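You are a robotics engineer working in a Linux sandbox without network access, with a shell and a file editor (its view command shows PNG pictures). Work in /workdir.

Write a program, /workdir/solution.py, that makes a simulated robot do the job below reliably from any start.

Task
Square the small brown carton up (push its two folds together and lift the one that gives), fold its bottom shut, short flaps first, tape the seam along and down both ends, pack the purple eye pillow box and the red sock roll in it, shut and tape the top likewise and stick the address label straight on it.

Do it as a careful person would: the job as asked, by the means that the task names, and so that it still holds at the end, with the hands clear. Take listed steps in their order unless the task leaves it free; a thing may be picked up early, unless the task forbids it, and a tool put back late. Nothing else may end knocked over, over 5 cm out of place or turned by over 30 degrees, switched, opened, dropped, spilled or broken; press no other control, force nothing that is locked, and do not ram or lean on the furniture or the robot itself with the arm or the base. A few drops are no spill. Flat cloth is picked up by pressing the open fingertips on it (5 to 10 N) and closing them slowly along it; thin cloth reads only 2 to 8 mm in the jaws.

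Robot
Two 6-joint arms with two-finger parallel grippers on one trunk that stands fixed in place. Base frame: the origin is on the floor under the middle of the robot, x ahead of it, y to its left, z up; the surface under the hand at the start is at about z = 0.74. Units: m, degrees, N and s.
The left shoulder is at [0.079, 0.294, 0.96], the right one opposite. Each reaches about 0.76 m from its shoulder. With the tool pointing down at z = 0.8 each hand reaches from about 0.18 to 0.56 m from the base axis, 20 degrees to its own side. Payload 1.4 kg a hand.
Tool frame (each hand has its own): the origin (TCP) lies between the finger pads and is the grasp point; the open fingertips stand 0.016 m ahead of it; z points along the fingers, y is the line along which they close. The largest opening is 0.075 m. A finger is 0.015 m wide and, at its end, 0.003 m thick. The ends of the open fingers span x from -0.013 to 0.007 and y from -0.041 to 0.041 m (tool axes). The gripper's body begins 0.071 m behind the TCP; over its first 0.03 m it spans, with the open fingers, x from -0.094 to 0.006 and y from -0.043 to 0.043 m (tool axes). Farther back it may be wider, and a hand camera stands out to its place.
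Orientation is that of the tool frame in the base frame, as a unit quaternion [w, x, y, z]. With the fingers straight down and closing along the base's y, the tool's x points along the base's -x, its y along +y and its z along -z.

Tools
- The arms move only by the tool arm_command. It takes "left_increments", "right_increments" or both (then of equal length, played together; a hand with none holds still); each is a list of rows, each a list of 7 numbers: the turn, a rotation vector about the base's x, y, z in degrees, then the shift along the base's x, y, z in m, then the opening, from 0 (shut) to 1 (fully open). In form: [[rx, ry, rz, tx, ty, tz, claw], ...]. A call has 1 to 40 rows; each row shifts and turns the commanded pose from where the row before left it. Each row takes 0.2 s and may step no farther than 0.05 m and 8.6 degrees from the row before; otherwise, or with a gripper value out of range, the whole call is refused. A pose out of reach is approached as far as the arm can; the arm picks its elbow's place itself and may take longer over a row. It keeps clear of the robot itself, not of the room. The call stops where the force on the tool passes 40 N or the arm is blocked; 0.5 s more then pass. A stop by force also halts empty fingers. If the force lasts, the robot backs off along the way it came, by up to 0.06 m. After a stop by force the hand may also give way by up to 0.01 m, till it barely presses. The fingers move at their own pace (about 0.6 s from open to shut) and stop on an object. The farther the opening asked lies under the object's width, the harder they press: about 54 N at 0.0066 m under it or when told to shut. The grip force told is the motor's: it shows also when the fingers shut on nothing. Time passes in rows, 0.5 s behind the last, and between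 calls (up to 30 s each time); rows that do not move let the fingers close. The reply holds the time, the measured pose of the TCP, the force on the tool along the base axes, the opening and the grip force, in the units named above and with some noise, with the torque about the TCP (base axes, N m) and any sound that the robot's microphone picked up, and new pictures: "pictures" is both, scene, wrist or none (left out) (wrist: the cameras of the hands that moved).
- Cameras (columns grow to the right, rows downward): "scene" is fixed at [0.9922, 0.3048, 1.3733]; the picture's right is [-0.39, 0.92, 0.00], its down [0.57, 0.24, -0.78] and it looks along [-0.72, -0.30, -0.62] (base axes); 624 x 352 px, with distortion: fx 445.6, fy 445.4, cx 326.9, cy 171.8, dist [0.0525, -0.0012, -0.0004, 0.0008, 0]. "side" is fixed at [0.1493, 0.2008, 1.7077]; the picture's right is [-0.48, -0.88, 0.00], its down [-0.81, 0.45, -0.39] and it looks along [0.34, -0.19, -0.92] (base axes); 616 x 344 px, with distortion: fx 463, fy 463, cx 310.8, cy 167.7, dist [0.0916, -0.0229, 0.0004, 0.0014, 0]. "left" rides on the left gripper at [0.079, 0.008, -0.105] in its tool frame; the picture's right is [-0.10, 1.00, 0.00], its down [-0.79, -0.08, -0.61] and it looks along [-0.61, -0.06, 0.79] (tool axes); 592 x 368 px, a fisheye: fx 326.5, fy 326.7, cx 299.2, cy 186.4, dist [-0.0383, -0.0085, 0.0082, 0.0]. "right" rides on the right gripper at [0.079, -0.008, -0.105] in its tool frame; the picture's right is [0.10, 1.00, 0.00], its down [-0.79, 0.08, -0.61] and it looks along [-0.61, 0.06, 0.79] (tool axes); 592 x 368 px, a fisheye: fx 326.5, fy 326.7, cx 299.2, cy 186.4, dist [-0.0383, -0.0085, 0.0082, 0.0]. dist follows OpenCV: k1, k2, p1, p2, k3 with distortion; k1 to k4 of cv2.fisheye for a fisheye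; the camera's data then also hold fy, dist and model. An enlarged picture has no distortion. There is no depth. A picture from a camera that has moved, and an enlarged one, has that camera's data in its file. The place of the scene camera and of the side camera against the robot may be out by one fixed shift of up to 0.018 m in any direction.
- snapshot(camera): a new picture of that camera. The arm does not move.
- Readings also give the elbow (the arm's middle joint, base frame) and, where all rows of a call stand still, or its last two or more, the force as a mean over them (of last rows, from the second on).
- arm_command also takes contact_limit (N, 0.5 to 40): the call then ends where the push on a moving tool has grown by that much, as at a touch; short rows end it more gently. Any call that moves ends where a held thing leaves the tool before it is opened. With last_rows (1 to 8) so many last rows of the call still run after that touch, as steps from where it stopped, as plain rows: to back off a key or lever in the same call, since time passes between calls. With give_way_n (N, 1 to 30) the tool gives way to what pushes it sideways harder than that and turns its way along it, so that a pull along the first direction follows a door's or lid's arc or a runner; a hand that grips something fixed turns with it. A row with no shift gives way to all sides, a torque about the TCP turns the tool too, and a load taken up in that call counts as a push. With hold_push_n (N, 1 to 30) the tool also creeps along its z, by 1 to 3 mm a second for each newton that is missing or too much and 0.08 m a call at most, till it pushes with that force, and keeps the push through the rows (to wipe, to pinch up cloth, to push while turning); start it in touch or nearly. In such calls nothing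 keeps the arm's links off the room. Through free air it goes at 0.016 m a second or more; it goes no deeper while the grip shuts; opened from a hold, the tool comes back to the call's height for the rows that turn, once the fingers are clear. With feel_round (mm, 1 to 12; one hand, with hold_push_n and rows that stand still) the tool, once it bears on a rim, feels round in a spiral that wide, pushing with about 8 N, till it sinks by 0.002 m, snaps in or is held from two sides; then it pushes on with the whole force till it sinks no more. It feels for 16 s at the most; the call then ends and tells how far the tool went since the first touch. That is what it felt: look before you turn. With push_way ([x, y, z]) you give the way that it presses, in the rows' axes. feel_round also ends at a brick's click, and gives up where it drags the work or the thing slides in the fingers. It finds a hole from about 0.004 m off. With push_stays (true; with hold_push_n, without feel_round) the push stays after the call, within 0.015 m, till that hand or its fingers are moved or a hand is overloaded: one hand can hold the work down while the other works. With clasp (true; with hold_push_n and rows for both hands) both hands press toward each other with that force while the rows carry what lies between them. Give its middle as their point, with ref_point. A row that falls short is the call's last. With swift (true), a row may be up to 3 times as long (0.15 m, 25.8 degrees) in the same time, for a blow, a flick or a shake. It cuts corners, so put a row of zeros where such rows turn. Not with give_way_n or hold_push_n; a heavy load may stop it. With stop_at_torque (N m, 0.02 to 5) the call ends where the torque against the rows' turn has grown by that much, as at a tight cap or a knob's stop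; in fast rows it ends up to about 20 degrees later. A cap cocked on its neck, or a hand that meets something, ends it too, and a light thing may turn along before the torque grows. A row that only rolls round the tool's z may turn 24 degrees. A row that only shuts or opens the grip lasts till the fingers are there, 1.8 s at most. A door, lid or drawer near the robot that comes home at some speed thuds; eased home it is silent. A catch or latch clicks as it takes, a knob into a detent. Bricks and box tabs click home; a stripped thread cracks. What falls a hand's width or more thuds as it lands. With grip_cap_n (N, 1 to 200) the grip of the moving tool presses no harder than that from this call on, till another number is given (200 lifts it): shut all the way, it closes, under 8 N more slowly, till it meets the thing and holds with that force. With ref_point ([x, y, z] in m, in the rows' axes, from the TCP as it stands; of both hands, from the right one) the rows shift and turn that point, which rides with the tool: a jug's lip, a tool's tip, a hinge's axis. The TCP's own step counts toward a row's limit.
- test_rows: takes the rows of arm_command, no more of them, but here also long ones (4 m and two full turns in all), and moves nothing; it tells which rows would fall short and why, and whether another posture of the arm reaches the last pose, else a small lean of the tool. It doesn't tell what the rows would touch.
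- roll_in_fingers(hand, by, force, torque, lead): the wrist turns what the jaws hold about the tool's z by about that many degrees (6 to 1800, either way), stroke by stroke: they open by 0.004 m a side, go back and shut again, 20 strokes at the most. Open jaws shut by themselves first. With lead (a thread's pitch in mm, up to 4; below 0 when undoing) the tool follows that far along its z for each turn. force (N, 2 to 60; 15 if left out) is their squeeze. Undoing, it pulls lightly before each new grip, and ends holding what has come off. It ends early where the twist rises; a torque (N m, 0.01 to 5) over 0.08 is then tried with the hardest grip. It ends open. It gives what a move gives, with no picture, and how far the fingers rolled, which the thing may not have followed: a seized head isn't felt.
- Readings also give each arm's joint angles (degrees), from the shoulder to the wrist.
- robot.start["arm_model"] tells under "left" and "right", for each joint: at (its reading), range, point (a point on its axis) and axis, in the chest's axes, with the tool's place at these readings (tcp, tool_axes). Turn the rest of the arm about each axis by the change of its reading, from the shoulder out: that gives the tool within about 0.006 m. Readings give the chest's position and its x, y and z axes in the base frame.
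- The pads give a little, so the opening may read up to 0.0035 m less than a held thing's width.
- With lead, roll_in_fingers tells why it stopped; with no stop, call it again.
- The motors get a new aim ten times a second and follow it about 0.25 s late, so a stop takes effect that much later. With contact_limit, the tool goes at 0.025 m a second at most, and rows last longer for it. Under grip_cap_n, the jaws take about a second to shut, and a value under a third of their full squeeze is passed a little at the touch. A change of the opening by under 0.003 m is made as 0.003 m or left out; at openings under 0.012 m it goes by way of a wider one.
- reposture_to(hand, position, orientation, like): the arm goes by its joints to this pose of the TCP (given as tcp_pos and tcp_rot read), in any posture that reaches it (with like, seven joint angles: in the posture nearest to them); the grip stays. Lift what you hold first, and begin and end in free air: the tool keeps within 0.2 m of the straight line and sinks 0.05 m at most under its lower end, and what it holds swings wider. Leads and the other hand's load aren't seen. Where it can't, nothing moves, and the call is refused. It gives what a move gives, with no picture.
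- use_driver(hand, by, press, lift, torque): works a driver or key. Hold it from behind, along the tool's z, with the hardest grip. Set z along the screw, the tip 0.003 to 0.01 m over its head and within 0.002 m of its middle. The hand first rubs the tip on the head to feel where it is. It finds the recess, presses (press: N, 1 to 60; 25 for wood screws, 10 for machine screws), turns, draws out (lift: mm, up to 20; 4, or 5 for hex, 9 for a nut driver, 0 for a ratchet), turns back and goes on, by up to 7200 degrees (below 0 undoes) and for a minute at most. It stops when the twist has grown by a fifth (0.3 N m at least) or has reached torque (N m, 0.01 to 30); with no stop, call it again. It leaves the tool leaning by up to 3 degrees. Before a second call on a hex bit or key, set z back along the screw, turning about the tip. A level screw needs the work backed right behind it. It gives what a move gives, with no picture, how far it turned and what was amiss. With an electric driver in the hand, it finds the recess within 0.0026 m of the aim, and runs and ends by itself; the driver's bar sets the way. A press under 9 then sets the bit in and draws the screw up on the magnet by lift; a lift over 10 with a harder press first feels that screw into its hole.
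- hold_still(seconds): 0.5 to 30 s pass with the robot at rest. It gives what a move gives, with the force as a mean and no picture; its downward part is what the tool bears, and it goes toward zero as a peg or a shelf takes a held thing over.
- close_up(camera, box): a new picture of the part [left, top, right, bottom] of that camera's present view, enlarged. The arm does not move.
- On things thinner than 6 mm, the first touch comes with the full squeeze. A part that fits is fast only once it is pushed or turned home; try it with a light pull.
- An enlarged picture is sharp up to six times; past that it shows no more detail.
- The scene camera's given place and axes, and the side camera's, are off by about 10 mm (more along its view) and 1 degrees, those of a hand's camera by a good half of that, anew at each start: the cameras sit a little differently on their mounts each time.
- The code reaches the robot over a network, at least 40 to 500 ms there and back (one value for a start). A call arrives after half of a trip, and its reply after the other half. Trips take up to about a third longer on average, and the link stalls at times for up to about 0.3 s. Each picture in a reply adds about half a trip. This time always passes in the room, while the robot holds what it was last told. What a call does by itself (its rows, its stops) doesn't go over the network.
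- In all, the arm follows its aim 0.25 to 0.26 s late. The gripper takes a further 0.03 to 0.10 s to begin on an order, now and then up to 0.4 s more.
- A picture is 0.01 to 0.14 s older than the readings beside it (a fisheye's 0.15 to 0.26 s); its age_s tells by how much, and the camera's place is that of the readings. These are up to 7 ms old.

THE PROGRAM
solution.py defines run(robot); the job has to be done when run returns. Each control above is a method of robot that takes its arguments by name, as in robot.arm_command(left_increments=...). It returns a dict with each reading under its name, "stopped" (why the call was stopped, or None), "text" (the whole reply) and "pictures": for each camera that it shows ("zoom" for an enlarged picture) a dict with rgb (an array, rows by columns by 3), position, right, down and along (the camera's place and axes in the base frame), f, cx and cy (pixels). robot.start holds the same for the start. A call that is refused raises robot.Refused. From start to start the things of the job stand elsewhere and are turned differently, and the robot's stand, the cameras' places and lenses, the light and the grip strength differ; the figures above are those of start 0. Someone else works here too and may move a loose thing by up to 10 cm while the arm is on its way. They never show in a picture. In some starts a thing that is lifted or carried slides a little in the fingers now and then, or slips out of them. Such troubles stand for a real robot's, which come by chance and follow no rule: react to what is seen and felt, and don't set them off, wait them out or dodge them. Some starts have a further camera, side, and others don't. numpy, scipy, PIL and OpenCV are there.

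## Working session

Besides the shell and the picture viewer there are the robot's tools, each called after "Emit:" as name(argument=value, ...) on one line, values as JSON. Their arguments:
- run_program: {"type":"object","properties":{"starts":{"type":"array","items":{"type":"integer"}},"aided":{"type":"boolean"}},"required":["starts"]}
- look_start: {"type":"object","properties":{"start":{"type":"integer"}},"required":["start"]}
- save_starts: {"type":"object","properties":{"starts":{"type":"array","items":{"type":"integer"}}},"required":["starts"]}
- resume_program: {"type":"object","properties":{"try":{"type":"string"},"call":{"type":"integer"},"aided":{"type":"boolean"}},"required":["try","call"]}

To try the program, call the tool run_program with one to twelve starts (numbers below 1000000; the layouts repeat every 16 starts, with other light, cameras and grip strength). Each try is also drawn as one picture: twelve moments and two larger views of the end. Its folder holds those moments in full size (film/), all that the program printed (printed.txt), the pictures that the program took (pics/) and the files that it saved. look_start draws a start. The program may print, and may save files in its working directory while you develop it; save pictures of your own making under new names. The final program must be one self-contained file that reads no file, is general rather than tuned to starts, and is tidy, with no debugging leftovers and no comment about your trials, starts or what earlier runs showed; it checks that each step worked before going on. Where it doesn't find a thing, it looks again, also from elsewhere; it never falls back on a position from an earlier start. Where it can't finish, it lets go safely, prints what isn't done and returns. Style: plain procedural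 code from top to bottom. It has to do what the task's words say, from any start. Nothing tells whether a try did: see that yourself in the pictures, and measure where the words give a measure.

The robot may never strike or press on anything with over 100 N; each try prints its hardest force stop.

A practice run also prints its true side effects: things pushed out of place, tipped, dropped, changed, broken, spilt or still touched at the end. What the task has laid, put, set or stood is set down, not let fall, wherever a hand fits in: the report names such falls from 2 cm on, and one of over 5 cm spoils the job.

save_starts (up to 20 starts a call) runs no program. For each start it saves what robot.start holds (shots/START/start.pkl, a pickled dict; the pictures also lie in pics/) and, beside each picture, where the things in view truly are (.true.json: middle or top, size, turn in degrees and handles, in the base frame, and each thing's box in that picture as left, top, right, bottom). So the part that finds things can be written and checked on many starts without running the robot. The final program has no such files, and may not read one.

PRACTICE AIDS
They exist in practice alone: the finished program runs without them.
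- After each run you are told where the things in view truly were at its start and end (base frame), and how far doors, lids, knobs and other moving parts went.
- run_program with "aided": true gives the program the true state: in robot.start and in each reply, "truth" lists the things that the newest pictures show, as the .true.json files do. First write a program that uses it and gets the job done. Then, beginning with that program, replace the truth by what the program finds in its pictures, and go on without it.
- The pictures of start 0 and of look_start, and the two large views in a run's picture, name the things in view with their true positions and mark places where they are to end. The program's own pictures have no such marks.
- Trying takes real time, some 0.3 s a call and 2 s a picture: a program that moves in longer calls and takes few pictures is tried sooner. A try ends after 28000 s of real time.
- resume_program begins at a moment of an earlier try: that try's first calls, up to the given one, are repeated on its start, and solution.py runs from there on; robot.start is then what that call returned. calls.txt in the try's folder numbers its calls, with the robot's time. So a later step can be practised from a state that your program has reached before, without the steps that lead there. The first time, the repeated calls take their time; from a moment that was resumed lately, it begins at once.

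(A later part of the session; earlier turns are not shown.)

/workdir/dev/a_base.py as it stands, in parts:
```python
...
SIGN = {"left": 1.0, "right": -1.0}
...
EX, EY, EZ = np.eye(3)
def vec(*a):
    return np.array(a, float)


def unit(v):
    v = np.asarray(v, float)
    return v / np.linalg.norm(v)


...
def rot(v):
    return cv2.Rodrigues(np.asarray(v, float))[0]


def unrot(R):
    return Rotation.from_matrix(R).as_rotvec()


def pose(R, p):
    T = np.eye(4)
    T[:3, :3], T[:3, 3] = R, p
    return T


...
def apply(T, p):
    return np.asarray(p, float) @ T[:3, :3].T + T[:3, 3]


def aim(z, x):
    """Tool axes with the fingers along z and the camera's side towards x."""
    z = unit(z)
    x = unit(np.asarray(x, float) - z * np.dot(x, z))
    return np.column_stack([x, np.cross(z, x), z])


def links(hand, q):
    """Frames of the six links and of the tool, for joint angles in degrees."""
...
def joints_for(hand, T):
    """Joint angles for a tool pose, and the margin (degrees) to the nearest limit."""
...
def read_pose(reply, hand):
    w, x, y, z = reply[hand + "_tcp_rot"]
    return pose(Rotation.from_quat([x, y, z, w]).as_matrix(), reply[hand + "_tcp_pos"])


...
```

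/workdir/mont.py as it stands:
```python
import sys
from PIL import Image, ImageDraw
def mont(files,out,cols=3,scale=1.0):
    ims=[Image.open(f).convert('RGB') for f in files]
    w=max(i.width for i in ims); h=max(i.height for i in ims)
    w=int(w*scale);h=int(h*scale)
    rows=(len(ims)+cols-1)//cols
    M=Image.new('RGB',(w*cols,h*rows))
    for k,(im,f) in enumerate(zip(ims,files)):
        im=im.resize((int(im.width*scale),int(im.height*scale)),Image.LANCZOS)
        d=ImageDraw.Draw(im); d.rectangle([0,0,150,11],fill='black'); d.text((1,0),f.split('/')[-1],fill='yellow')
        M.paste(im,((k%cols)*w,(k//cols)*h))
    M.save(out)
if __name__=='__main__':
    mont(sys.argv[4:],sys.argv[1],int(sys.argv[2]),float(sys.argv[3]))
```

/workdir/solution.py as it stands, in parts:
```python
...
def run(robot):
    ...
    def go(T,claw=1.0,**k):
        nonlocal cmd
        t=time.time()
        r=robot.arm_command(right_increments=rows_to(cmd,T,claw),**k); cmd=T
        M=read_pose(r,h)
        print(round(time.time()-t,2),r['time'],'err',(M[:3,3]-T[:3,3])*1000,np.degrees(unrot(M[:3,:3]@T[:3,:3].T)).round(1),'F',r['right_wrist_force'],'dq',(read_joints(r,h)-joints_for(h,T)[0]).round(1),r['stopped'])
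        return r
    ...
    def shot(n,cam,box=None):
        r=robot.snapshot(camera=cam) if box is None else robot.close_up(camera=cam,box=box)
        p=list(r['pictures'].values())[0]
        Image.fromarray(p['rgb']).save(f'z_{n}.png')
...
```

```bash
cd /workdir; python3 mont.py /tmp/a.png 3 1 runs/003_start0/z_*.png; head -3 runs/003_start0/printed.txt
```

```text
2.22 3.0 err [0.7 1.7 3.3] [-0.5 -0.5 -0.1] F [-6.1, 2.3, -2.2] dq [ 0.3 -0.6  0.1 -0.1  0.2  0.4] None
time: 3.0
left_tcp_pos: [0.3463, 0.1885, 0.956]
```

View /tmp/a.png

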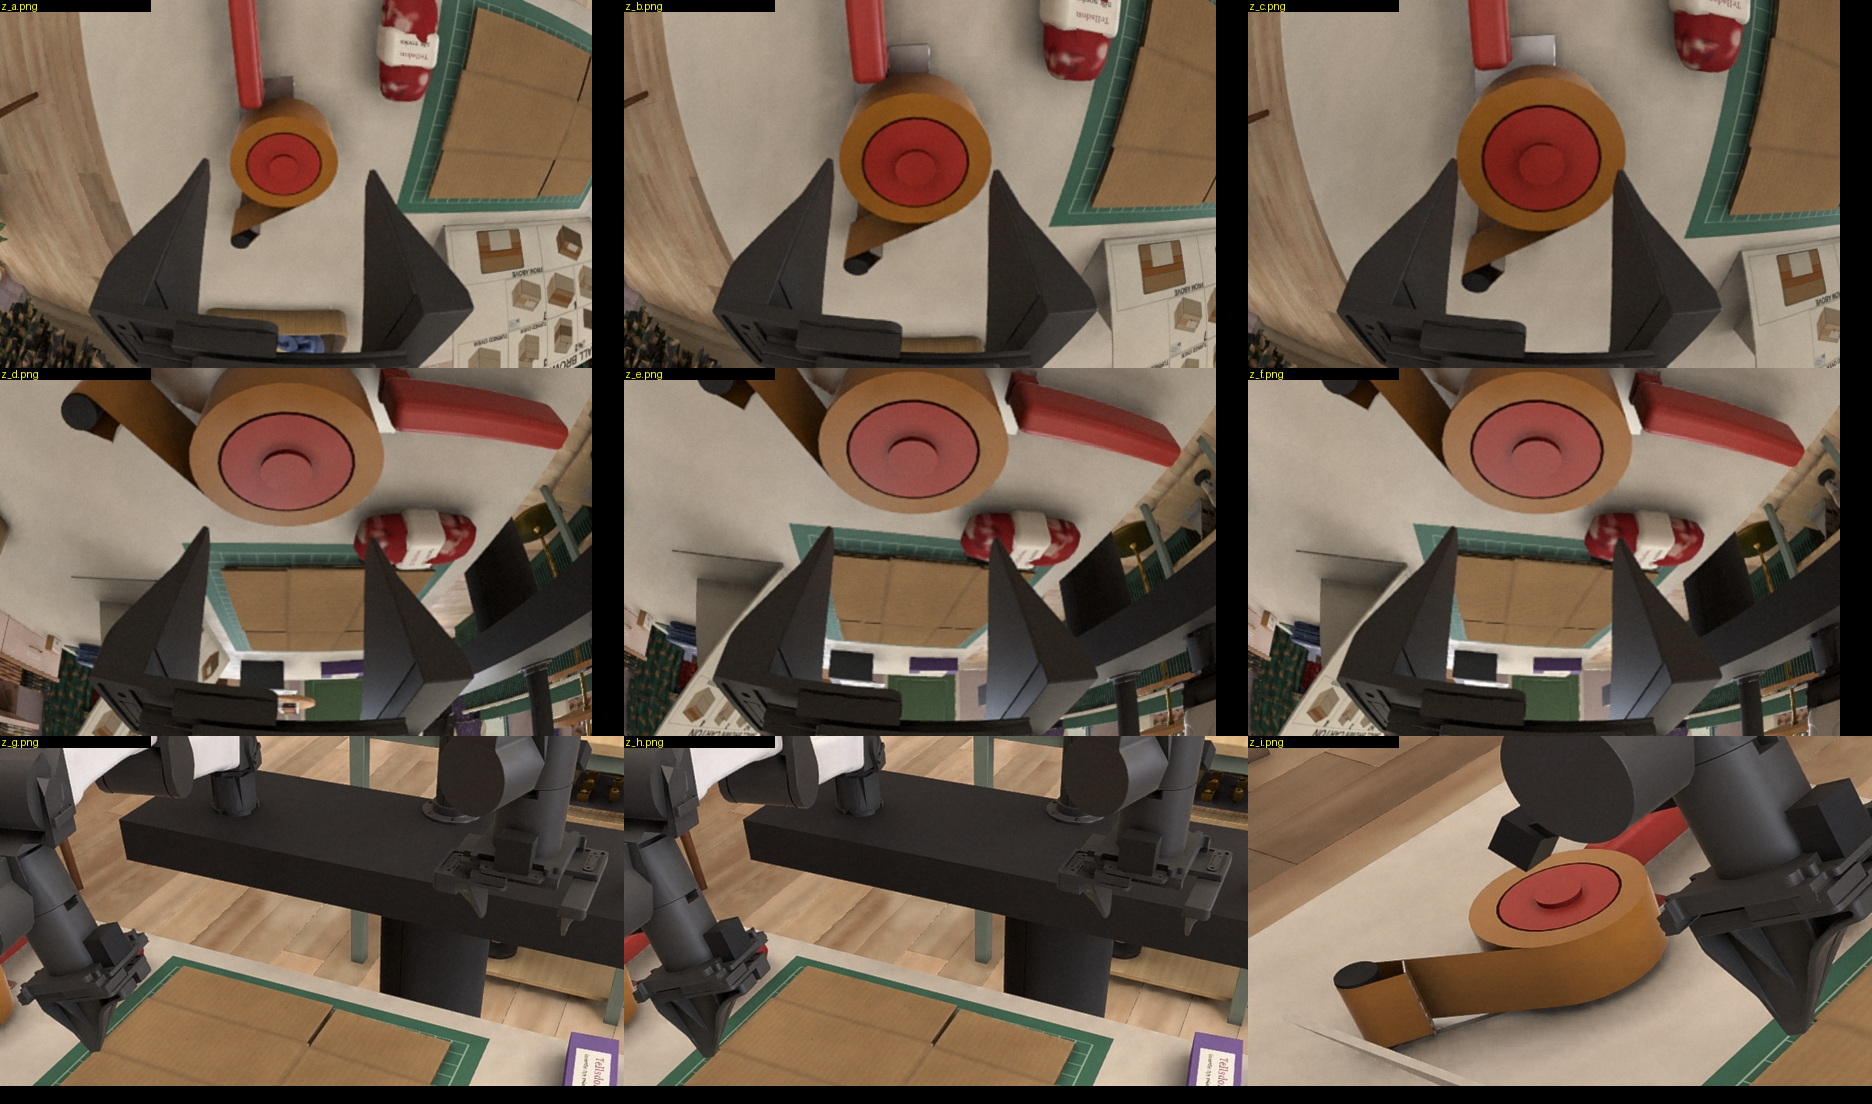

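```bash
cd /workdir
cat > dev/b_move.py <<'EOF'


# ---------------------------------------------------------------- motion

S = {}


def begin(robot):
    S.clear()
    S.update(robot=robot, reply=robot.start, claw={h: 1.0 for h in SIGN},
             goal={h: read_pose(robot.start, h) for h in SIGN})


def tool(hand):
    return read_pose(S["reply"], hand)


def between(A, B, t):
    R = rot(unrot(B[:3, :3] @ A[:3, :3].T) * t) @ A[:3, :3]
    return pose(R, A[:3, 3] + t * (B[:3, 3] - A[:3, 3]))


def gap(A, B):
    return np.linalg.norm(B[:3, 3] - A[:3, 3]), math.degrees(np.linalg.norm(unrot(B[:3, :3] @ A[:3, :3].T)))


def move(paths, claw=None, step=0.02, wait=0, **options):
    """Leads the hands through their lists of poses together; returns why it stopped, or None."""
    paths = {h: (list(p) if isinstance(p, list) else [p]) for h, p in paths.items()}
    for h, c in (claw or {}).items():
        S["claw"][h] = c
        paths.setdefault(h, [S["goal"][h]])
    rows = {h: [] for h in paths}
    last = {h: S["goal"][h] for h in paths}
    for k in range(max(len(p) for p in paths.values())):
        ends = {h: p[min(k, len(p) - 1)] for h, p in paths.items()}
        gaps = [gap(last[h], ends[h]) for h in paths]
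        n = max(1, math.ceil(max(max(d / step, a / min(8.0, 300 * step)) for d, a in gaps) - 1e-6))
        for h in paths:
            shift = (ends[h][:3, 3] - last[h][:3, 3]) / n
            spin = np.degrees(unrot(ends[h][:3, :3] @ last[h][:3, :3].T)) / n
            rows[h] += [[*map(float, spin), *map(float, shift), float(S["claw"][h])]] * n
            last[h] = ends[h]
    for h in paths:
        rows[h] += [[0.0] * 6 + [float(S["claw"][h])]] * wait
    for k in range(0, len(rows[h]), 40):
        S["reply"] = S["robot"].arm_command(**{h + "_increments": r[k:k + 40] for h, r in rows.items()}, **options)
        if S["reply"]["stopped"]:
            for h in paths:
                S["goal"][h] = tool(h)
            return S["reply"]["stopped"]
    S["goal"].update(last)
    return None


def settle(targets, tries=3, tolerance=0.0015):
    """In free air, takes out what the soft joints leave between the aim and the tool."""
    for _ in range(tries):
        off = {h: T for h, T in targets.items() if max(gap(tool(h), T)[0] / tolerance, gap(tool(h), T)[1] / 1.5) > 1}
        if not off:
            break
        for h in off:
            S["goal"][h] = tool(h)
        move(off)


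def swing(hand, T, n=12):
    """The poses of a move by the joints from the present aim to T."""
    a, b = joints_for(hand, S["goal"][hand])[0], joints_for(hand, T)[0]
    return [links(hand, a + (b - a) * t)[-1] for t in np.linspace(0, 1, n + 1)[1:]]


def shifted(T, d):
    return pose(T[:3, :3], T[:3, 3] + np.asarray(d, float))
EOF
cat > dev/c_cam.py <<'EOF'


# ---------------------------------------------------------------- cameras

def camera_pose(pic):
    u, _, v = np.linalg.svd(np.column_stack([pic["right"], pic["down"], pic["along"]]))
    return pose(u @ v, pic["position"])


def project(pic, T, points):
    """Pixels of base-frame points in a picture whose camera stands at T."""
    p = (np.asarray(points, float) - T[:3, 3]) @ T[:3, :3]
    k = pic.get("dist")
    if pic.get("model") == "fisheye":
        r = np.hypot(p[..., 0], p[..., 1]) + 1e-12
        a = np.arctan2(r, p[..., 2])
        s = a * (1 + k[0] * a ** 2 + k[1] * a ** 4 + k[2] * a ** 6 + k[3] * a ** 8) / r
        x, y = p[..., 0] * s, p[..., 1] * s
    else:
        z = np.maximum(p[..., 2], 1e-3)
        x, y = p[..., 0] / z, p[..., 1] / z
        if k is not None:
            r = np.minimum(x * x + y * y, 2.0)
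            s = 1 + k[0] * r + k[1] * r * r + k[4] * r ** 3
            x, y = (x * s + 2 * k[2] * x * y + k[3] * (r + 2 * x * x), y * s + k[2] * (r + 2 * y * y) + 2 * k[3] * x * y)
    return np.stack([pic["f"] * x + pic["cx"], pic.get("fy", pic["f"]) * y + pic["cy"]], -1)


def rays(pic, T, pixels):
    """Unit directions in the base frame that the pixels look along."""
    pixels = np.asarray(pixels, float)
    x = (pixels[..., 0] - pic["cx"]) / pic["f"]
    y = (pixels[..., 1] - pic["cy"]) / pic.get("fy", pic["f"])
    k = pic.get("dist")
    r = np.hypot(x, y) + 1e-12
    a = r.copy()
    if pic.get("model") == "fisheye":
        for _ in range(8):
            a = r / (1 + k[0] * a ** 2 + k[1] * a ** 4 + k[2] * a ** 6 + k[3] * a ** 8)
    else:
        for _ in range(0 if k is None else 8):
            a = r / (1 + k[0] * a ** 2 + k[1] * a ** 4 + k[4] * a ** 6)
        a = np.arctan(a)
    return np.stack([x / r * np.sin(a), y / r * np.sin(a), np.cos(a)], -1) @ T[:3, :3].T


def on_level(pic, T, pixels, z):
    d = rays(pic, T, pixels)
    return T[:3, 3] + d * ((z - T[2, 3]) / np.minimum(d[..., 2:], -1e-3))
EOF
cat > dev/dbg.py <<'EOF'


# ---- development helpers
import pickle, time
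from PIL import Image
np.set_printoptions(precision=4, suppress=True, linewidth=200)
def shot(name, cam, box=None):
    r = S['robot'].snapshot(camera=cam) if box is None else S['robot'].close_up(camera=cam, box=[int(b) for b in box])
    p = dict(list(r['pictures'].values())[0])
    Image.fromarray(p['rgb']).save(f'z_{name}.png')
    S['truth'] = r.get('truth')
    pickle.dump(dict(pic=p, reply={k: v for k, v in S['reply'].items() if k != 'pictures'}, truth=r.get('truth')), open(f'z_{name}.pkl', 'wb'))
    return p
def cam0(cam):
    if 'cams' not in S: S['cams'] = {}
    if cam not in S['cams']:
        S['cams'][cam] = S['robot'].start.get('pictures', {}).get(cam) or S['robot'].snapshot(camera=cam)['pictures'][cam]
    return S['cams'][cam]
def zoom(name, cam, centre, half):
    p = cam0(cam); T = camera_pose(p)
    c = project(p, T, np.array(centre, float)); h = half * p['f'] / np.linalg.norm(np.array(centre) - T[:3, 3])
    H, W = p['rgb'].shape[:2]
    return shot(name, cam, [max(0, c[0] - h), max(0, c[1] - h), min(W, c[0] + h), min(H, c[1] + h)])
def truth(name):
    for t in S.get('truth') or []:
        if t['name'].endswith(name): return t
def angles():
    out = []
    for t in S.get('truth') or []:
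        n = t['name'].replace('small brown carton', 'C')
        if 'now' in t: out.append(''.join(w[0] for w in n.split()[1:]) + '=%.0f' % t['now'])
        elif n == 'C': out.insert(0, 'C %s yaw %s tilt %s' % (t['centre'], t['yaw'], t['tilt']))
    return ' '.join(out[:1] + sorted(out[1:]))
def say(tag, *hands):
    r = S['reply']
    for h in hands:
        M, G = tool(h), S['goal'][h]
        print(tag, h[0], 't', r['time'], 'p', M[:3, 3], 'err', ((M[:3, 3] - G[:3, 3]) * 1000).round(1), round(gap(M, G)[1], 1), 'F', r[h + '_wrist_force'], 'w', r[h + '_grip_width'], 'm %.0f' % joints_for(h, M)[1], r['stopped'] or '')
EOF
cat > dev/x02.py <<'EOF'
def run(robot):
    begin(robot)
    p=cam0('scene'); C=camera_pose(p)
    h='right'
    move({'left':swing('left',pose(aim(-EZ,-EY),(0.1,0.6,0.98)))})
    P=vec(0.42,-0.1,0.88)
    d=unit(P+vec(0,0,0.08)-C[:3,3]); right=unit(np.cross(d,EZ)); down=np.cross(d,right)
    z=unit(vec(0.3,0.15,-1))
    z=down
    for n,(x,c) in enumerate([(right,0.0),(-right,1.0),(d,0.0),(d,1.0)]):
        T=pose(aim(z,x),P); print(joints_for(h,T))
        if joints_for(h,T)[1]<2: continue
        move({h:swing(h,T)},{h:c},step=0.04); settle({h:T}); say('g',h)
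        zoom(f'g{n}','scene',apply(T,(0,0,-0.08)),0.12)
EOF
cat > b.sh <<'EOF'
#!/bin/bash
# b.sh xNN : build solution.py from parts + experiment
cd /workdir/dev; cat [a-h]_*.py dbg.py $1.py > ../solution.py; python3 -m py_compile ../solution.py
EOF
chmod +x b.sh; ./b.sh x02
```

```text
(no output)
```

Emit:
run_program(starts=[0])

```text
start 0: the program ran to its end; ended at 28 s after 12 calls; force stops 0; side effects: none; picture: runs/004_start0/film.png
truly, at the start (base frame, m): small brown carton middle [0.44, 0.015, 0.742], turned -90.0 degrees; purple eye pillow box middle [0.338, 0.28, 0.758], turned -84.0 degrees; small brown carton inside top [0.395, 0.015, 0.818], turned -90.0 degrees; red sock roll middle [0.37, -0.32, 0.76], turned -86.0 degrees; address label middle [0.52, 0.305, 0.815], turned -90.0 degrees; small brown carton back bottom flap middle [0.351, -0.135, 0.751], turned to 0.0 degrees (shut 90.0, open 0.0); small brown carton back wall middle [0.44, -0.135, 0.751], turned to 178.0 degrees (shut 90.0, open 0.0); small brown carton front bottom flap middle [0.351, 0.015, 0.742], turned to 0.0 degrees (shut 90.0, open 0.0); small brown carton left bottom flap middle [0.355, 0.05, 0.748], turned to 0.0 degrees (shut 90.0, open 0.0); small brown carton left wall middle [0.44, 0.05, 0.748], turned to 2.0 degrees (shut 90.0, open 0.0); label feeder middle [0.546, 0.305, 0.777], turned -90.0 degrees; small brown carton back top flap middle [0.529, -0.135, 0.751], turned to 0.0 degrees (shut 90.0, open 0.0); small brown carton right top flap middle [0.525, -0.17, 0.744], turned to -0.0 degrees (shut 90.0, open 0.0); small brown carton left top flap middle [0.525, 0.05, 0.748], turned to 0.0 degrees (shut 90.0, open 0.0); small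 brown carton front top flap middle [0.529, 0.015, 0.742], turned to 0.0 degrees (shut 90.0, open 0.0); red tape gun middle [0.459, -0.448, 0.769], turned 5.0 degrees
truly, at the end (base frame, m): small brown carton middle [0.44, 0.015, 0.742], turned -90.0 degrees; purple eye pillow box middle [0.338, 0.28, 0.758], turned -84.0 degrees; small brown carton inside top [0.395, 0.015, 0.818], turned -90.0 degrees; red sock roll middle [0.37, -0.32, 0.76], turned -86.0 degrees; address label middle [0.52, 0.305, 0.815], turned -90.0 degrees; small brown carton back wall middle [0.44, -0.135, 0.751], turned to 178.0 degrees (shut 90.0, open 0.0); small brown carton back bottom flap middle [0.351, -0.135, 0.751], turned to 0.0 degrees (shut 90.0, open 0.0); small brown carton back top flap middle [0.529, -0.135, 0.751], turned to 0.0 degrees (shut 90.0, open 0.0); small brown carton right top flap middle [0.525, -0.17, 0.744], turned to -0.0 degrees (shut 90.0, open 0.0); small brown carton front bottom flap middle [0.351, 0.015, 0.742], turned to 0.0 degrees (shut 90.0, open 0.0); small brown carton left wall middle [0.44, 0.05, 0.748], turned to 2.0 degrees (shut 90.0, open 0.0); small brown carton left bottom flap middle [0.355, 0.05, 0.748], turned to 0.0 degrees (shut 90.0, open 0.0); small brown carton front top flap middle [0.529, 0.015, 0.742], turned to 0.0 degrees (shut 90.0, open 0.0); small brown carton left top flap middle [0.525, 0.05, 0.748], turned to 0.0 degrees (shut 90.0, open 0.0); carton leaflet middle [0.724, 0.02, 0.873], turned -90.0 degrees; red tape gun middle [0.459, -0.448, 0.769], turned 5.0 degrees
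truly, parts that move: small brown carton back bottom flap turns from 90 (shut) to 0 (open) degrees: 0 at the start, 0 to 0 on the way, 0 at the end; small brown carton back wall turns from 90 (shut) to 0 (open) degrees: 178 at the start, 178 to 178 on the way, 178 at the end; small brown carton front bottom flap turns from 90 (shut) to 0 (open) degrees: 0 at the start, 0 to 0 on the way, 0 at the end; small brown carton left bottom flap turns from 90 (shut) to 0 (open) degrees: 0 at the start, 0 to 0 on the way, 0 at the end; small brown carton left wall turns from 90 (shut) to 0 (open) degrees: 2 at the start, 2 to 2 on the way, 2 at the end; small brown carton back top flap turns from 90 (shut) to 0 (open) degrees: 0 at the start, 0 to 0 on the way, 0 at the end; small brown carton right top flap turns from 90 (shut) to 0 (open) degrees: -0 at the start, -0 to -0 on the way, -0 at the end; small brown carton left top flap turns from 90 (shut) to 0 (open) degrees: 0 at the start, 0 to 0 on the way, 0 at the end
(array([ 20.0186,  13.8717, 120.5759,  15.918 ,  82.3179,  76.7763]), np.float64(41.223708646662104))
g r t 11.8 p [ 0.4202 -0.1002  0.8794] err [ 0.2 -0.2 -0.6] 0.2 F [-0.4, 0.4, -0.6] w 0.0 m 41 
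(array([ 35.1646,  11.4184, 123.8386,  14.2168,  89.9428, -90.0971]), np.float64(27.902930958097812))
g r t 18.6 p [ 0.4196 -0.1009  0.8798] err [-0.4 -0.9 -0.2] 0.5 F [4.3, 4.4, -0.7] w 0.0751 m 27 
(array([ 28.2635,  17.1498, 110.661 ,  21.851 ,  86.444 ,  -6.0495]), np.float64(64.33904627297146))
g r t 23.0 p [ 0.4191 -0.1006  0.8796] err [-0.9 -0.6 -0.4] 0.4 F [-5.2, -3.2, -1.5] w 0.0 m 64 
(array([ 28.2635,  17.1498, 110.661 ,  21.851 ,  86.444 ,  -6.0495]), np.float64(64.33904627297146))
g r t 27.3 p [ 0.4195 -0.1003  0.8803] err [-0.5 -0.3  0.3] 0.3 F [0.1, 0.0, -0.5] w 0.0751 m 64
```

```bash
cd /workdir/dev; cat > t_grid.py <<'EOF'
exec(open('a_base.py').read()+open('b_move.py').read()+open('c_cam.py').read())
import pickle
out=[]
for n in range(4):
    d=pickle.load(open(f'../runs/004_start0/z_g{n}.pkl','rb')); p=d['pic']; T=read_pose(d['reply'],'right'); C=camera_pose(p)
    im=cv2.resize((255*(p['rgb']/255.)**0.55).astype(np.uint8),None,fx=1.5,fy=1.5)
    ax=0 if n<2 else 1
    def P(a,z):
        v=np.zeros(3); v[ax]=a; v[2]=z
        if ax==1: v[0]=-0.03
        return tuple(int(x) for x in project(p,C,apply(T,v))*1.5)
    for a in np.arange(-0.12,0.121,0.02): cv2.line(im,P(a,-0.2),P(a,0.02),(255,255,0) if abs(a)<1e-6 else (0,200,255),1); cv2.putText(im,'%d'%round(a*100),P(a,0.03),0,0.4,(255,255,0))
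    for z in np.arange(-0.2,0.021,0.02): cv2.line(im,P(-0.12,z),P(0.12,z),(255,255,0) if abs(z)<1e-6 else (0,200,255),1); cv2.putText(im,'%d'%round(z*100),P(0.13,z),0,0.4,(255,255,0))
    out.append(im)
cv2.imwrite('/tmp/a.png',np.vstack([np.hstack(out[:2]),np.hstack(out[2:])])[...,::-1])
EOF
python3 t_grid.py
```

```text
(no output)
```

View /tmp/a.png

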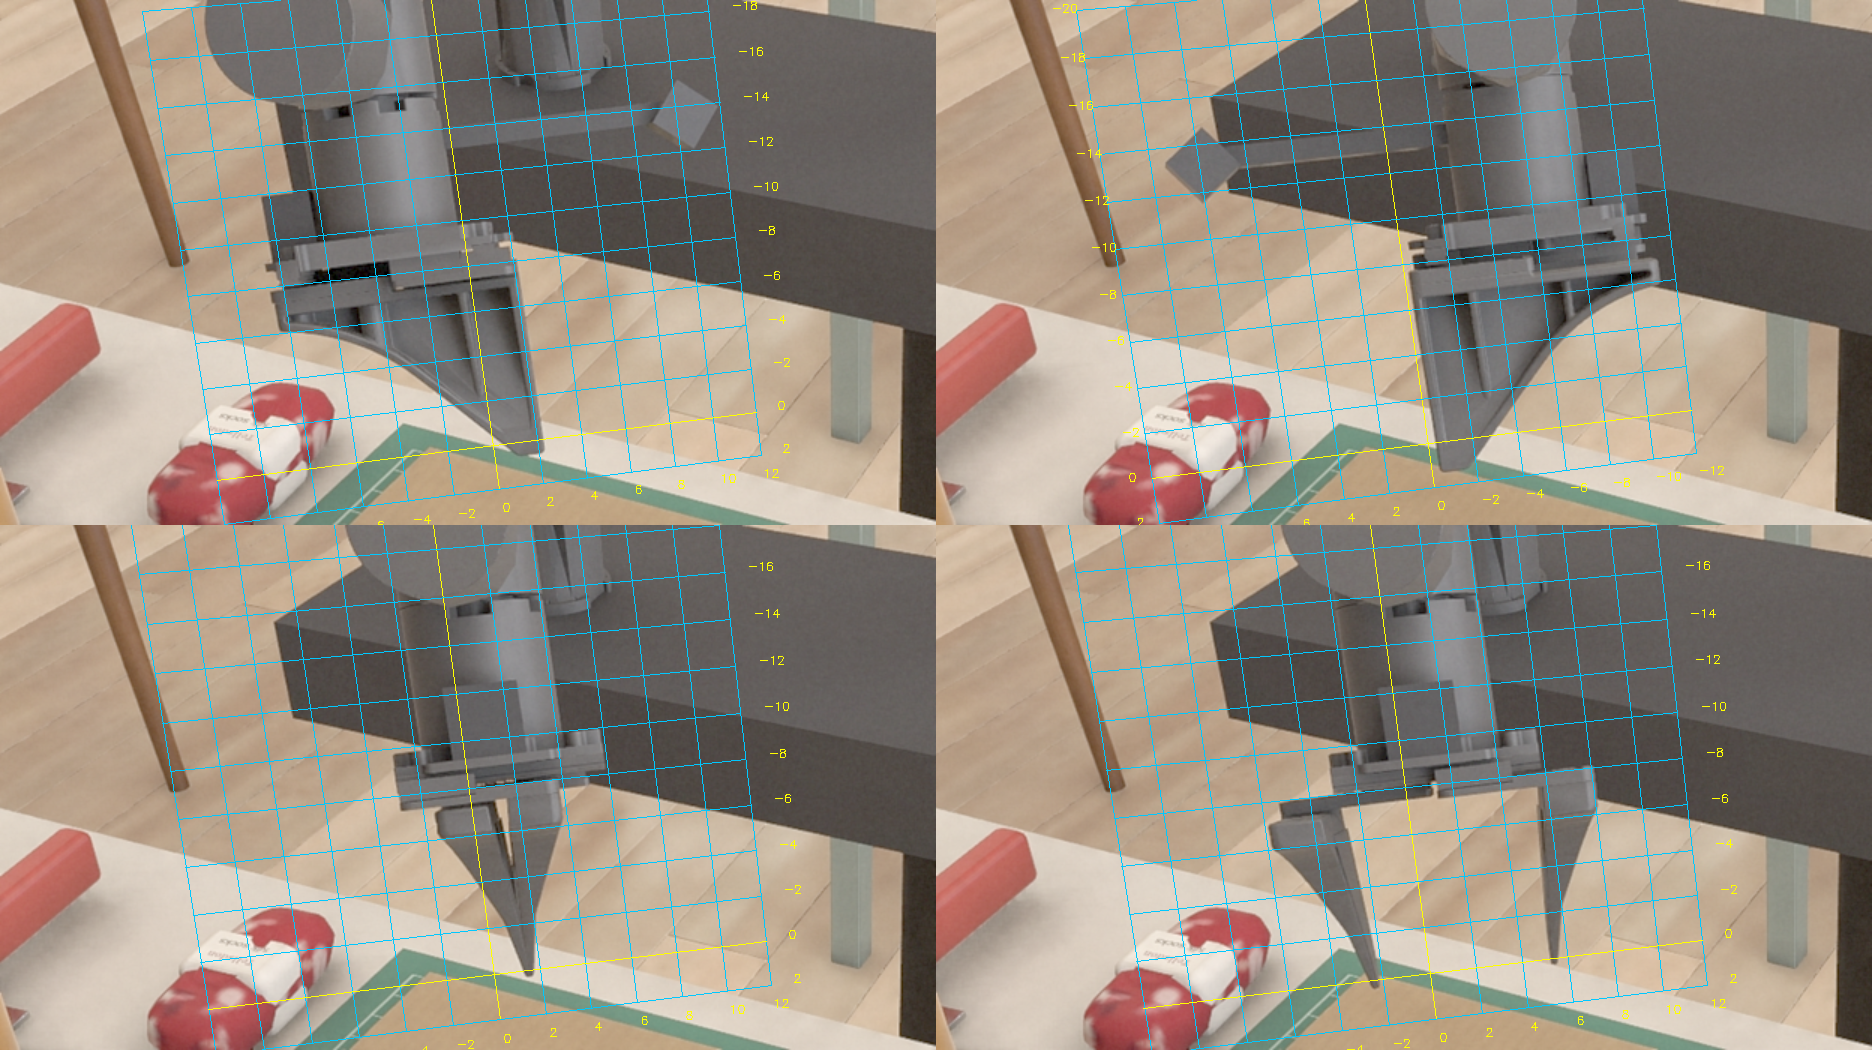

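```bash
cd /workdir
cat > dev/x03.py <<'EOF'
TIP=vec(0,0,0.010)
def at_tip(R,p): return pose(R,np.asarray(p,float)-R@TIP)
def run(robot):
    begin(robot); cam0('scene')
    c=vec(0.44,0.015,0.74)
    RL=aim((0,-1,-1),-EX); RR=aim((0,1,-1),-EX)
    L=at_tip(RL,c+(0,0.11+0.012,0.02)); R=at_tip(RR,c+(0,-0.26-0.015,0.02))
    print(joints_for('left',L),joints_for('right',R))
    move({'left':swing('left',shifted(L,(0,0,0.1))),'right':swing('right',shifted(R,(0,0,0.1)))},{'left':0,'right':0},step=0.04)
    move({'left':L,'right':R}); settle({'left':L,'right':R}); say('pre','left','right')
    for h,T in (('left',L),('right',R)):
        print(move({h:shifted(T,(0,0,-0.04))},step=0.004,contact_limit=4)); say('touch',h)
    print(S['reply']['text'][:300])
    zoom('0','scene',c+(0,-0.06,0.05),0.16); print(angles())
    zl=tool('left')[2,3]; zr=tool('right')[2,3]
    L=shifted(tool('left'),(0,-0.01,0.002)); R=shifted(tool('right'),(0,0.03,0.002))
    move({'left':L,'right':R},step=0.005); say('in','left','right')
    zoom('1','scene',c+(0,-0.06,0.05),0.16); print(angles())
    k=2
    for a0,a1 in ((5,20),(20,45),(45,70),(70,90),(90,110)):
        path=[at_tip(RR,c+(0,-0.11-0.135*math.cos(a)+0.0,0.135*math.sin(a))) for a in np.radians(np.linspace(a0,a1,5)[1:])]
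        move({'right':path},step=0.008); say(a1,'left','right')
        zoom(k,'scene',c+(0,-0.06,0.05),0.16); print(angles()); k+=1
    move({'right':shifted(S['goal']['right'],(0,-0.12,0.02))})
    zoom(k,'scene',c+(0,-0.06,0.05),0.16); print(angles()); k+=1
    robot.hold_still(seconds=10)
    zoom(k,'scene',c+(0,-0.06,0.05),0.16); print(angles()); k+=1
EOF
./b.sh x03
cat > v.sh <<'EOF'
#!/bin/bash
# v.sh [cols] [scale] [glob] : montage of z_*.png of the newest run, print its output
cd /workdir; d=$(ls -d runs/* | tail -1); echo $d
python3 mont.py /tmp/a.png ${1:-3} ${2:-1} $(ls -v $d/z_${3:-*}.png)
EOF
chmod +x v.sh
```

```text
(no output)
```

Emit:
run_program(starts=[0], aided=true)

```text
start 0: the program ran to its end; ended at 40 s after 24 calls; force stops 0; side effects: none; picture: runs/005_start0/film.png
truly, at the start (base frame, m): small brown carton middle [0.44, 0.015, 0.742], turned -90.0 degrees; purple eye pillow box middle [0.338, 0.28, 0.758], turned -84.0 degrees; small brown carton inside top [0.395, 0.015, 0.818], turned -90.0 degrees; red sock roll middle [0.37, -0.32, 0.76], turned -86.0 degrees; address label middle [0.52, 0.305, 0.815], turned -90.0 degrees; small brown carton back bottom flap middle [0.351, -0.135, 0.751], turned to 0.0 degrees (shut 90.0, open 0.0); small brown carton back wall middle [0.44, -0.135, 0.751], turned to 178.0 degrees (shut 90.0, open 0.0); small brown carton front bottom flap middle [0.351, 0.015, 0.742], turned to 0.0 degrees (shut 90.0, open 0.0); small brown carton left bottom flap middle [0.355, 0.05, 0.748], turned to 0.0 degrees (shut 90.0, open 0.0); small brown carton left wall middle [0.44, 0.05, 0.748], turned to 2.0 degrees (shut 90.0, open 0.0); label feeder middle [0.546, 0.305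, 0.777], turned -90.0 degrees; small brown carton back top flap middle [0.529, -0.135, 0.751], turned to 0.0 degrees (shut 90.0, open 0.0); small brown carton right top flap middle [0.525, -0.17, 0.744], turned to -0.0 degrees (shut 90.0, open 0.0); small brown carton left top flap middle [0.525, 0.05, 0.748], turned to 0.0 degrees (shut 90.0, open 0.0); small brown carton front top flap middle [0.529, 0.015, 0.742], turned to 0.0 degrees (shut 90.0, open 0.0); red tape gun middle [0.459, -0.448, 0.769], turned 5.0 degrees
truly, at the end (base frame, m): small brown carton middle [0.439, 0.029, 0.742], turned -90.0 degrees; purple eye pillow box middle [0.338, 0.28, 0.758], turned -84.0 degrees; small brown carton inside top [0.395, 0.029, 0.818], turned -90.0 degrees; red sock roll middle [0.37, -0.32, 0.76], turned -86.0 degrees; address label middle [0.52, 0.305, 0.815], turned -90.0 degrees; small brown carton left wall middle [0.439, 0.064, 0.748], turned to 2.0 degrees (shut 90.0, open 0.0); small brown carton left bottom flap middle [0.354, 0.064, 0.748], turned to 0.0 degrees (shut 90.0, open 0.0); small brown carton left top flap middle [0.524, 0.064, 0.748], turned to 0.0 degrees (shut 90.0, open 0.0); small brown carton front bottom flap middle [0.35, 0.029, 0.742], turned to 0.0 degrees (shut 90.0, open 0.0); small brown carton front top flap middle [0.528, 0.029, 0.742], turned to 0.0 degrees (shut 90.0, open 0.0); small brown carton right wall middle [0.439, -0.156, 0.744], turned to 2.0 degrees (shut 90.0, open 0.0); small brown carton back wall middle [0.439, -0.121, 0.751], turned to 178.0 degrees (shut 90.0, open 0.0); small brown carton right top flap middle [0.524, -0.156, 0.744], turned to -0.0 degrees (shut 90.0, open 0.0); small brown carton right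 bottom flap middle [0.354, -0.156, 0.744], turned to -0.0 degrees (shut 90.0, open 0.0); small brown carton back top flap middle [0.528, -0.121, 0.751], turned to 0.0 degrees (shut 90.0, open 0.0); small brown carton back bottom flap middle [0.35, -0.121, 0.751], turned to 0.0 degrees (shut 90.0, open 0.0)
truly, parts that move: small brown carton back bottom flap turns from 90 (shut) to 0 (open) degrees: 0 at the start, 0 to 0 on the way, 0 at the end; small brown carton back wall turns from 90 (shut) to 0 (open) degrees: 178 at the start, 178 to 178 on the way, 178 at the end; small brown carton front bottom flap turns from 90 (shut) to 0 (open) degrees: 0 at the start, 0 to 0 on the way, 0 at the end; small brown carton left bottom flap turns from 90 (shut) to 0 (open) degrees: 0 at the start, 0 to 0 on the way, 0 at the end; small brown carton left wall turns from 90 (shut) to 0 (open) degrees: 2 at the start, 2 to 2 on the way, 2 at the end; small brown carton back top flap turns from 90 (shut) to 0 (open) degrees: 0 at the start, 0 to 0 on the way, 0 at the end; small brown carton right top flap turns from 90 (shut) to 0 (open) degrees: -0 at the start, -0 to -0 on the way, -0 at the end; small brown carton left top flap turns from 90 (shut) to 0 (open) degrees: 0 at the start, 0 to 0 on the way, 0 at the end
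 [1.7, -0.3, -0.9] w 0.0 m 37 stopped in row 4 (right hand): the force on the tool changed by as much as was asked; the commanded pose now lies on the row's line, as far along as the tool got
time: 10.2
left_tcp_pos: [0.4378, 0.1439, 0.7614]
left_tcp_rot: [-0.004, -0.002, 0.923, -0.384]
left_wrist_force: [-0.7, -0.7, -0.7]
left_moment: [-0.03, 0.03, -0.01]
left_grip_width: 0.0
left_finger_force: 41.6
left_joint angles: [5.1, 52.7, 0.0, 92.7, 29.9, 45.0, 7.3]
left_elbow: [0.2889, 0.2789, 
C [0.44, 0.015, 0.742] yaw -90.0 tilt 0 bbf=0 btf=0 bw=178 fbf=0 ftf=0 lbf=0 ltf=0 lw=2 rtf=-0
in l t 12.7 p [0.4373 0.1364 0.7621] err [-0.5  2.5 -1.3] 0.3 F [3.5, 0.7, -1.0] w 0.0 m 43 
in r t 12.7 p [ 0.4367 -0.2405  0.76  ] err [-3.6 -3.8 -3.7] 1.3 F [4.8, -2.1, -1.8] w 0.0 m 42 
C [0.439, 0.028, 0.742] yaw -90.0 tilt 0 bbf=0 btf=0 bw=178 fbf=0 ftf=0 lbf=0 ltf=0 lw=2 rtf=-0
20 l t 15.2 p [0.4372 0.1352 0.7621] err [-0.6  1.3 -1.3] 0.3 F [2.7, 0.0, -1.0] w 0.0 m 43 
20 r t 15.2 p [ 0.4381 -0.2312  0.7866] err [-1.9 -2.3 -6.6] 0.8 F [4.2, -1.2, -1.7] w 0.0 m 39 
C [0.439, 0.029, 0.742] yaw -90.0 tilt 0 bbf=0 btf=0 bw=178 fbf=0 ftf=0 lbf=0 ltf=0 lw=2 rtf=-0
45 l t 17.9 p [0.4371 0.1351 0.7621] err [-0.7  1.2 -1.3] 0.3 F [3.3, 0.2, -1.2] w 0.0 m 43 
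45 r t 17.9 p [ 0.4401 -0.2007  0.8357] err [ 0.1 -3.2 -6.8] 0.8 F [3.7, -1.5, -0.4] w 0.0 m 37 
C [0.439, 0.029, 0.742] yaw -90.0 tilt 0 bbf=0 btf=0 bw=178 fbf=0 ftf=0 lbf=0 ltf=0 lw=2 rtf=-0
70 l t 20.6 p [0.437  0.135  0.7621] err [-0.8  1.1 -1.3] 0.3 F [1.2, -0.1, -0.3] w 0.0 m 43 
70 r t 20.6 p [ 0.4382 -0.1506  0.8673] err [-1.8 -2.4 -6.6] 1.4 F [3.3, -1.0, -1.4] w 0.0 m 38 
C [0.439, 0.029, 0.742] yaw -90.0 tilt 0 bbf=0 btf=0 bw=178 fbf=0 ftf=0 lbf=0 ltf=0 lw=2 rtf=-0
90 l t 23.3 p [0.4369 0.1349 0.7621] err [-0.9  1.  -1.3] 0.3 F [2.2, 0.0, -1.1] w 0.0 m 43 
90 r t 23.3 p [ 0.4373 -0.1046  0.8779] err [-2.7 -2.5 -4.2] 1.3 F [5.4, -0.9, -0.3] w 0.0 m 43 
C [0.439, 0.029, 0.742] yaw -90.0 tilt 0 bbf=0 btf=0 bw=178 fbf=0 ftf=0 lbf=0 ltf=0 lw=2 rtf=-0
110 l t 26.0 p [0.4368 0.1349 0.7622] err [-1.   1.  -1.2] 0.3 F [2.9, -0.3, -0.4] w 0.0 m 43 
110 r t 26.0 p [ 0.4372 -0.0583  0.8794] err [-2.8 -2.4  5.5] 0.7 F [-1.5, -0.9, 0.2] w 0.0 m 45 
C [0.439, 0.029, 0.742] yaw -90.0 tilt 0 bbf=0 btf=0 bw=178 fbf=0 ftf=0 lbf=0 ltf=0 lw=2 rtf=-0
C [0.439, 0.029, 0.742] yaw -90.0 tilt 0 bbf=0 btf=0 bw=178 fbf=0 ftf=0 lbf=0 ltf=0 lw=2 rtf=-0
C [0.439, 0.029, 0.742] yaw -90.0 tilt 0 bbf=0 btf=0 bw=178 fbf=0 ftf=0 lbf=0 ltf=0 lw=2 rtf=-0
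```

```bash
cd /workdir; ./v.sh; head -12 $(ls -d runs/* | tail -1)/printed.txt
```

```text
runs/005_start0
(array([ 5.1665, 51.9253, 92.5222, 30.4069, 45.2323,  7.2869]), np.float64(43.232309808491735)) (array([-11.2921,  56.9708,  82.3284,  51.7798,  46.0987, -15.7689]), np.float64(36.22015270115839))
pre l t 7.5 p [0.4392 0.1446 0.7645] err [-0.8  0.5 -2.6] 0.3 F [0.6, -1.3, -0.5] w 0.0 m 43 
pre r t 7.5 p [ 0.4387 -0.2669  0.764 ] err [-1.3  0.2 -3.1] 0.2 F [3.8, 0.1, -0.4] w 0.0 m 37 
stopped in row 3 (left hand): the force on the tool changed by as much as was asked; the commanded pose now lies on the row's line, as far along as the tool got
touch l t 8.8 p [0.438  0.1441 0.7616] err [0. 0. 0.] 0.0 F [1.4, -0.2, -0.8] w 0.0 m 43 stopped in row 3 (left hand): the force on the tool changed by as much as was asked; the commanded pose now lies on the row's line, as far along as the tool got
stopped in row 4 (right hand): the force on the tool changed by as much as was asked; the commanded pose now lies on the row's line, as far along as the tool got
touch r t 10.2 p [ 0.4403 -0.2667  0.7617] err [0. 0. 0.] 0.0 F [1.7, -0.3, -0.9] w 0.0 m 37 stopped in row 4 (right hand): the force on the tool changed by as much as was asked; the commanded pose now lies on the row's line, as far along as the tool got
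time: 10.2
left_tcp_pos: [0.4378, 0.1439, 0.7614]
left_tcp_rot: [-0.004, -0.002, 0.923, -0.384]
left_wrist_force: [-0.7, -0.7, -0.7]
left_moment: [-0.03, 0.03, -0.01]
```

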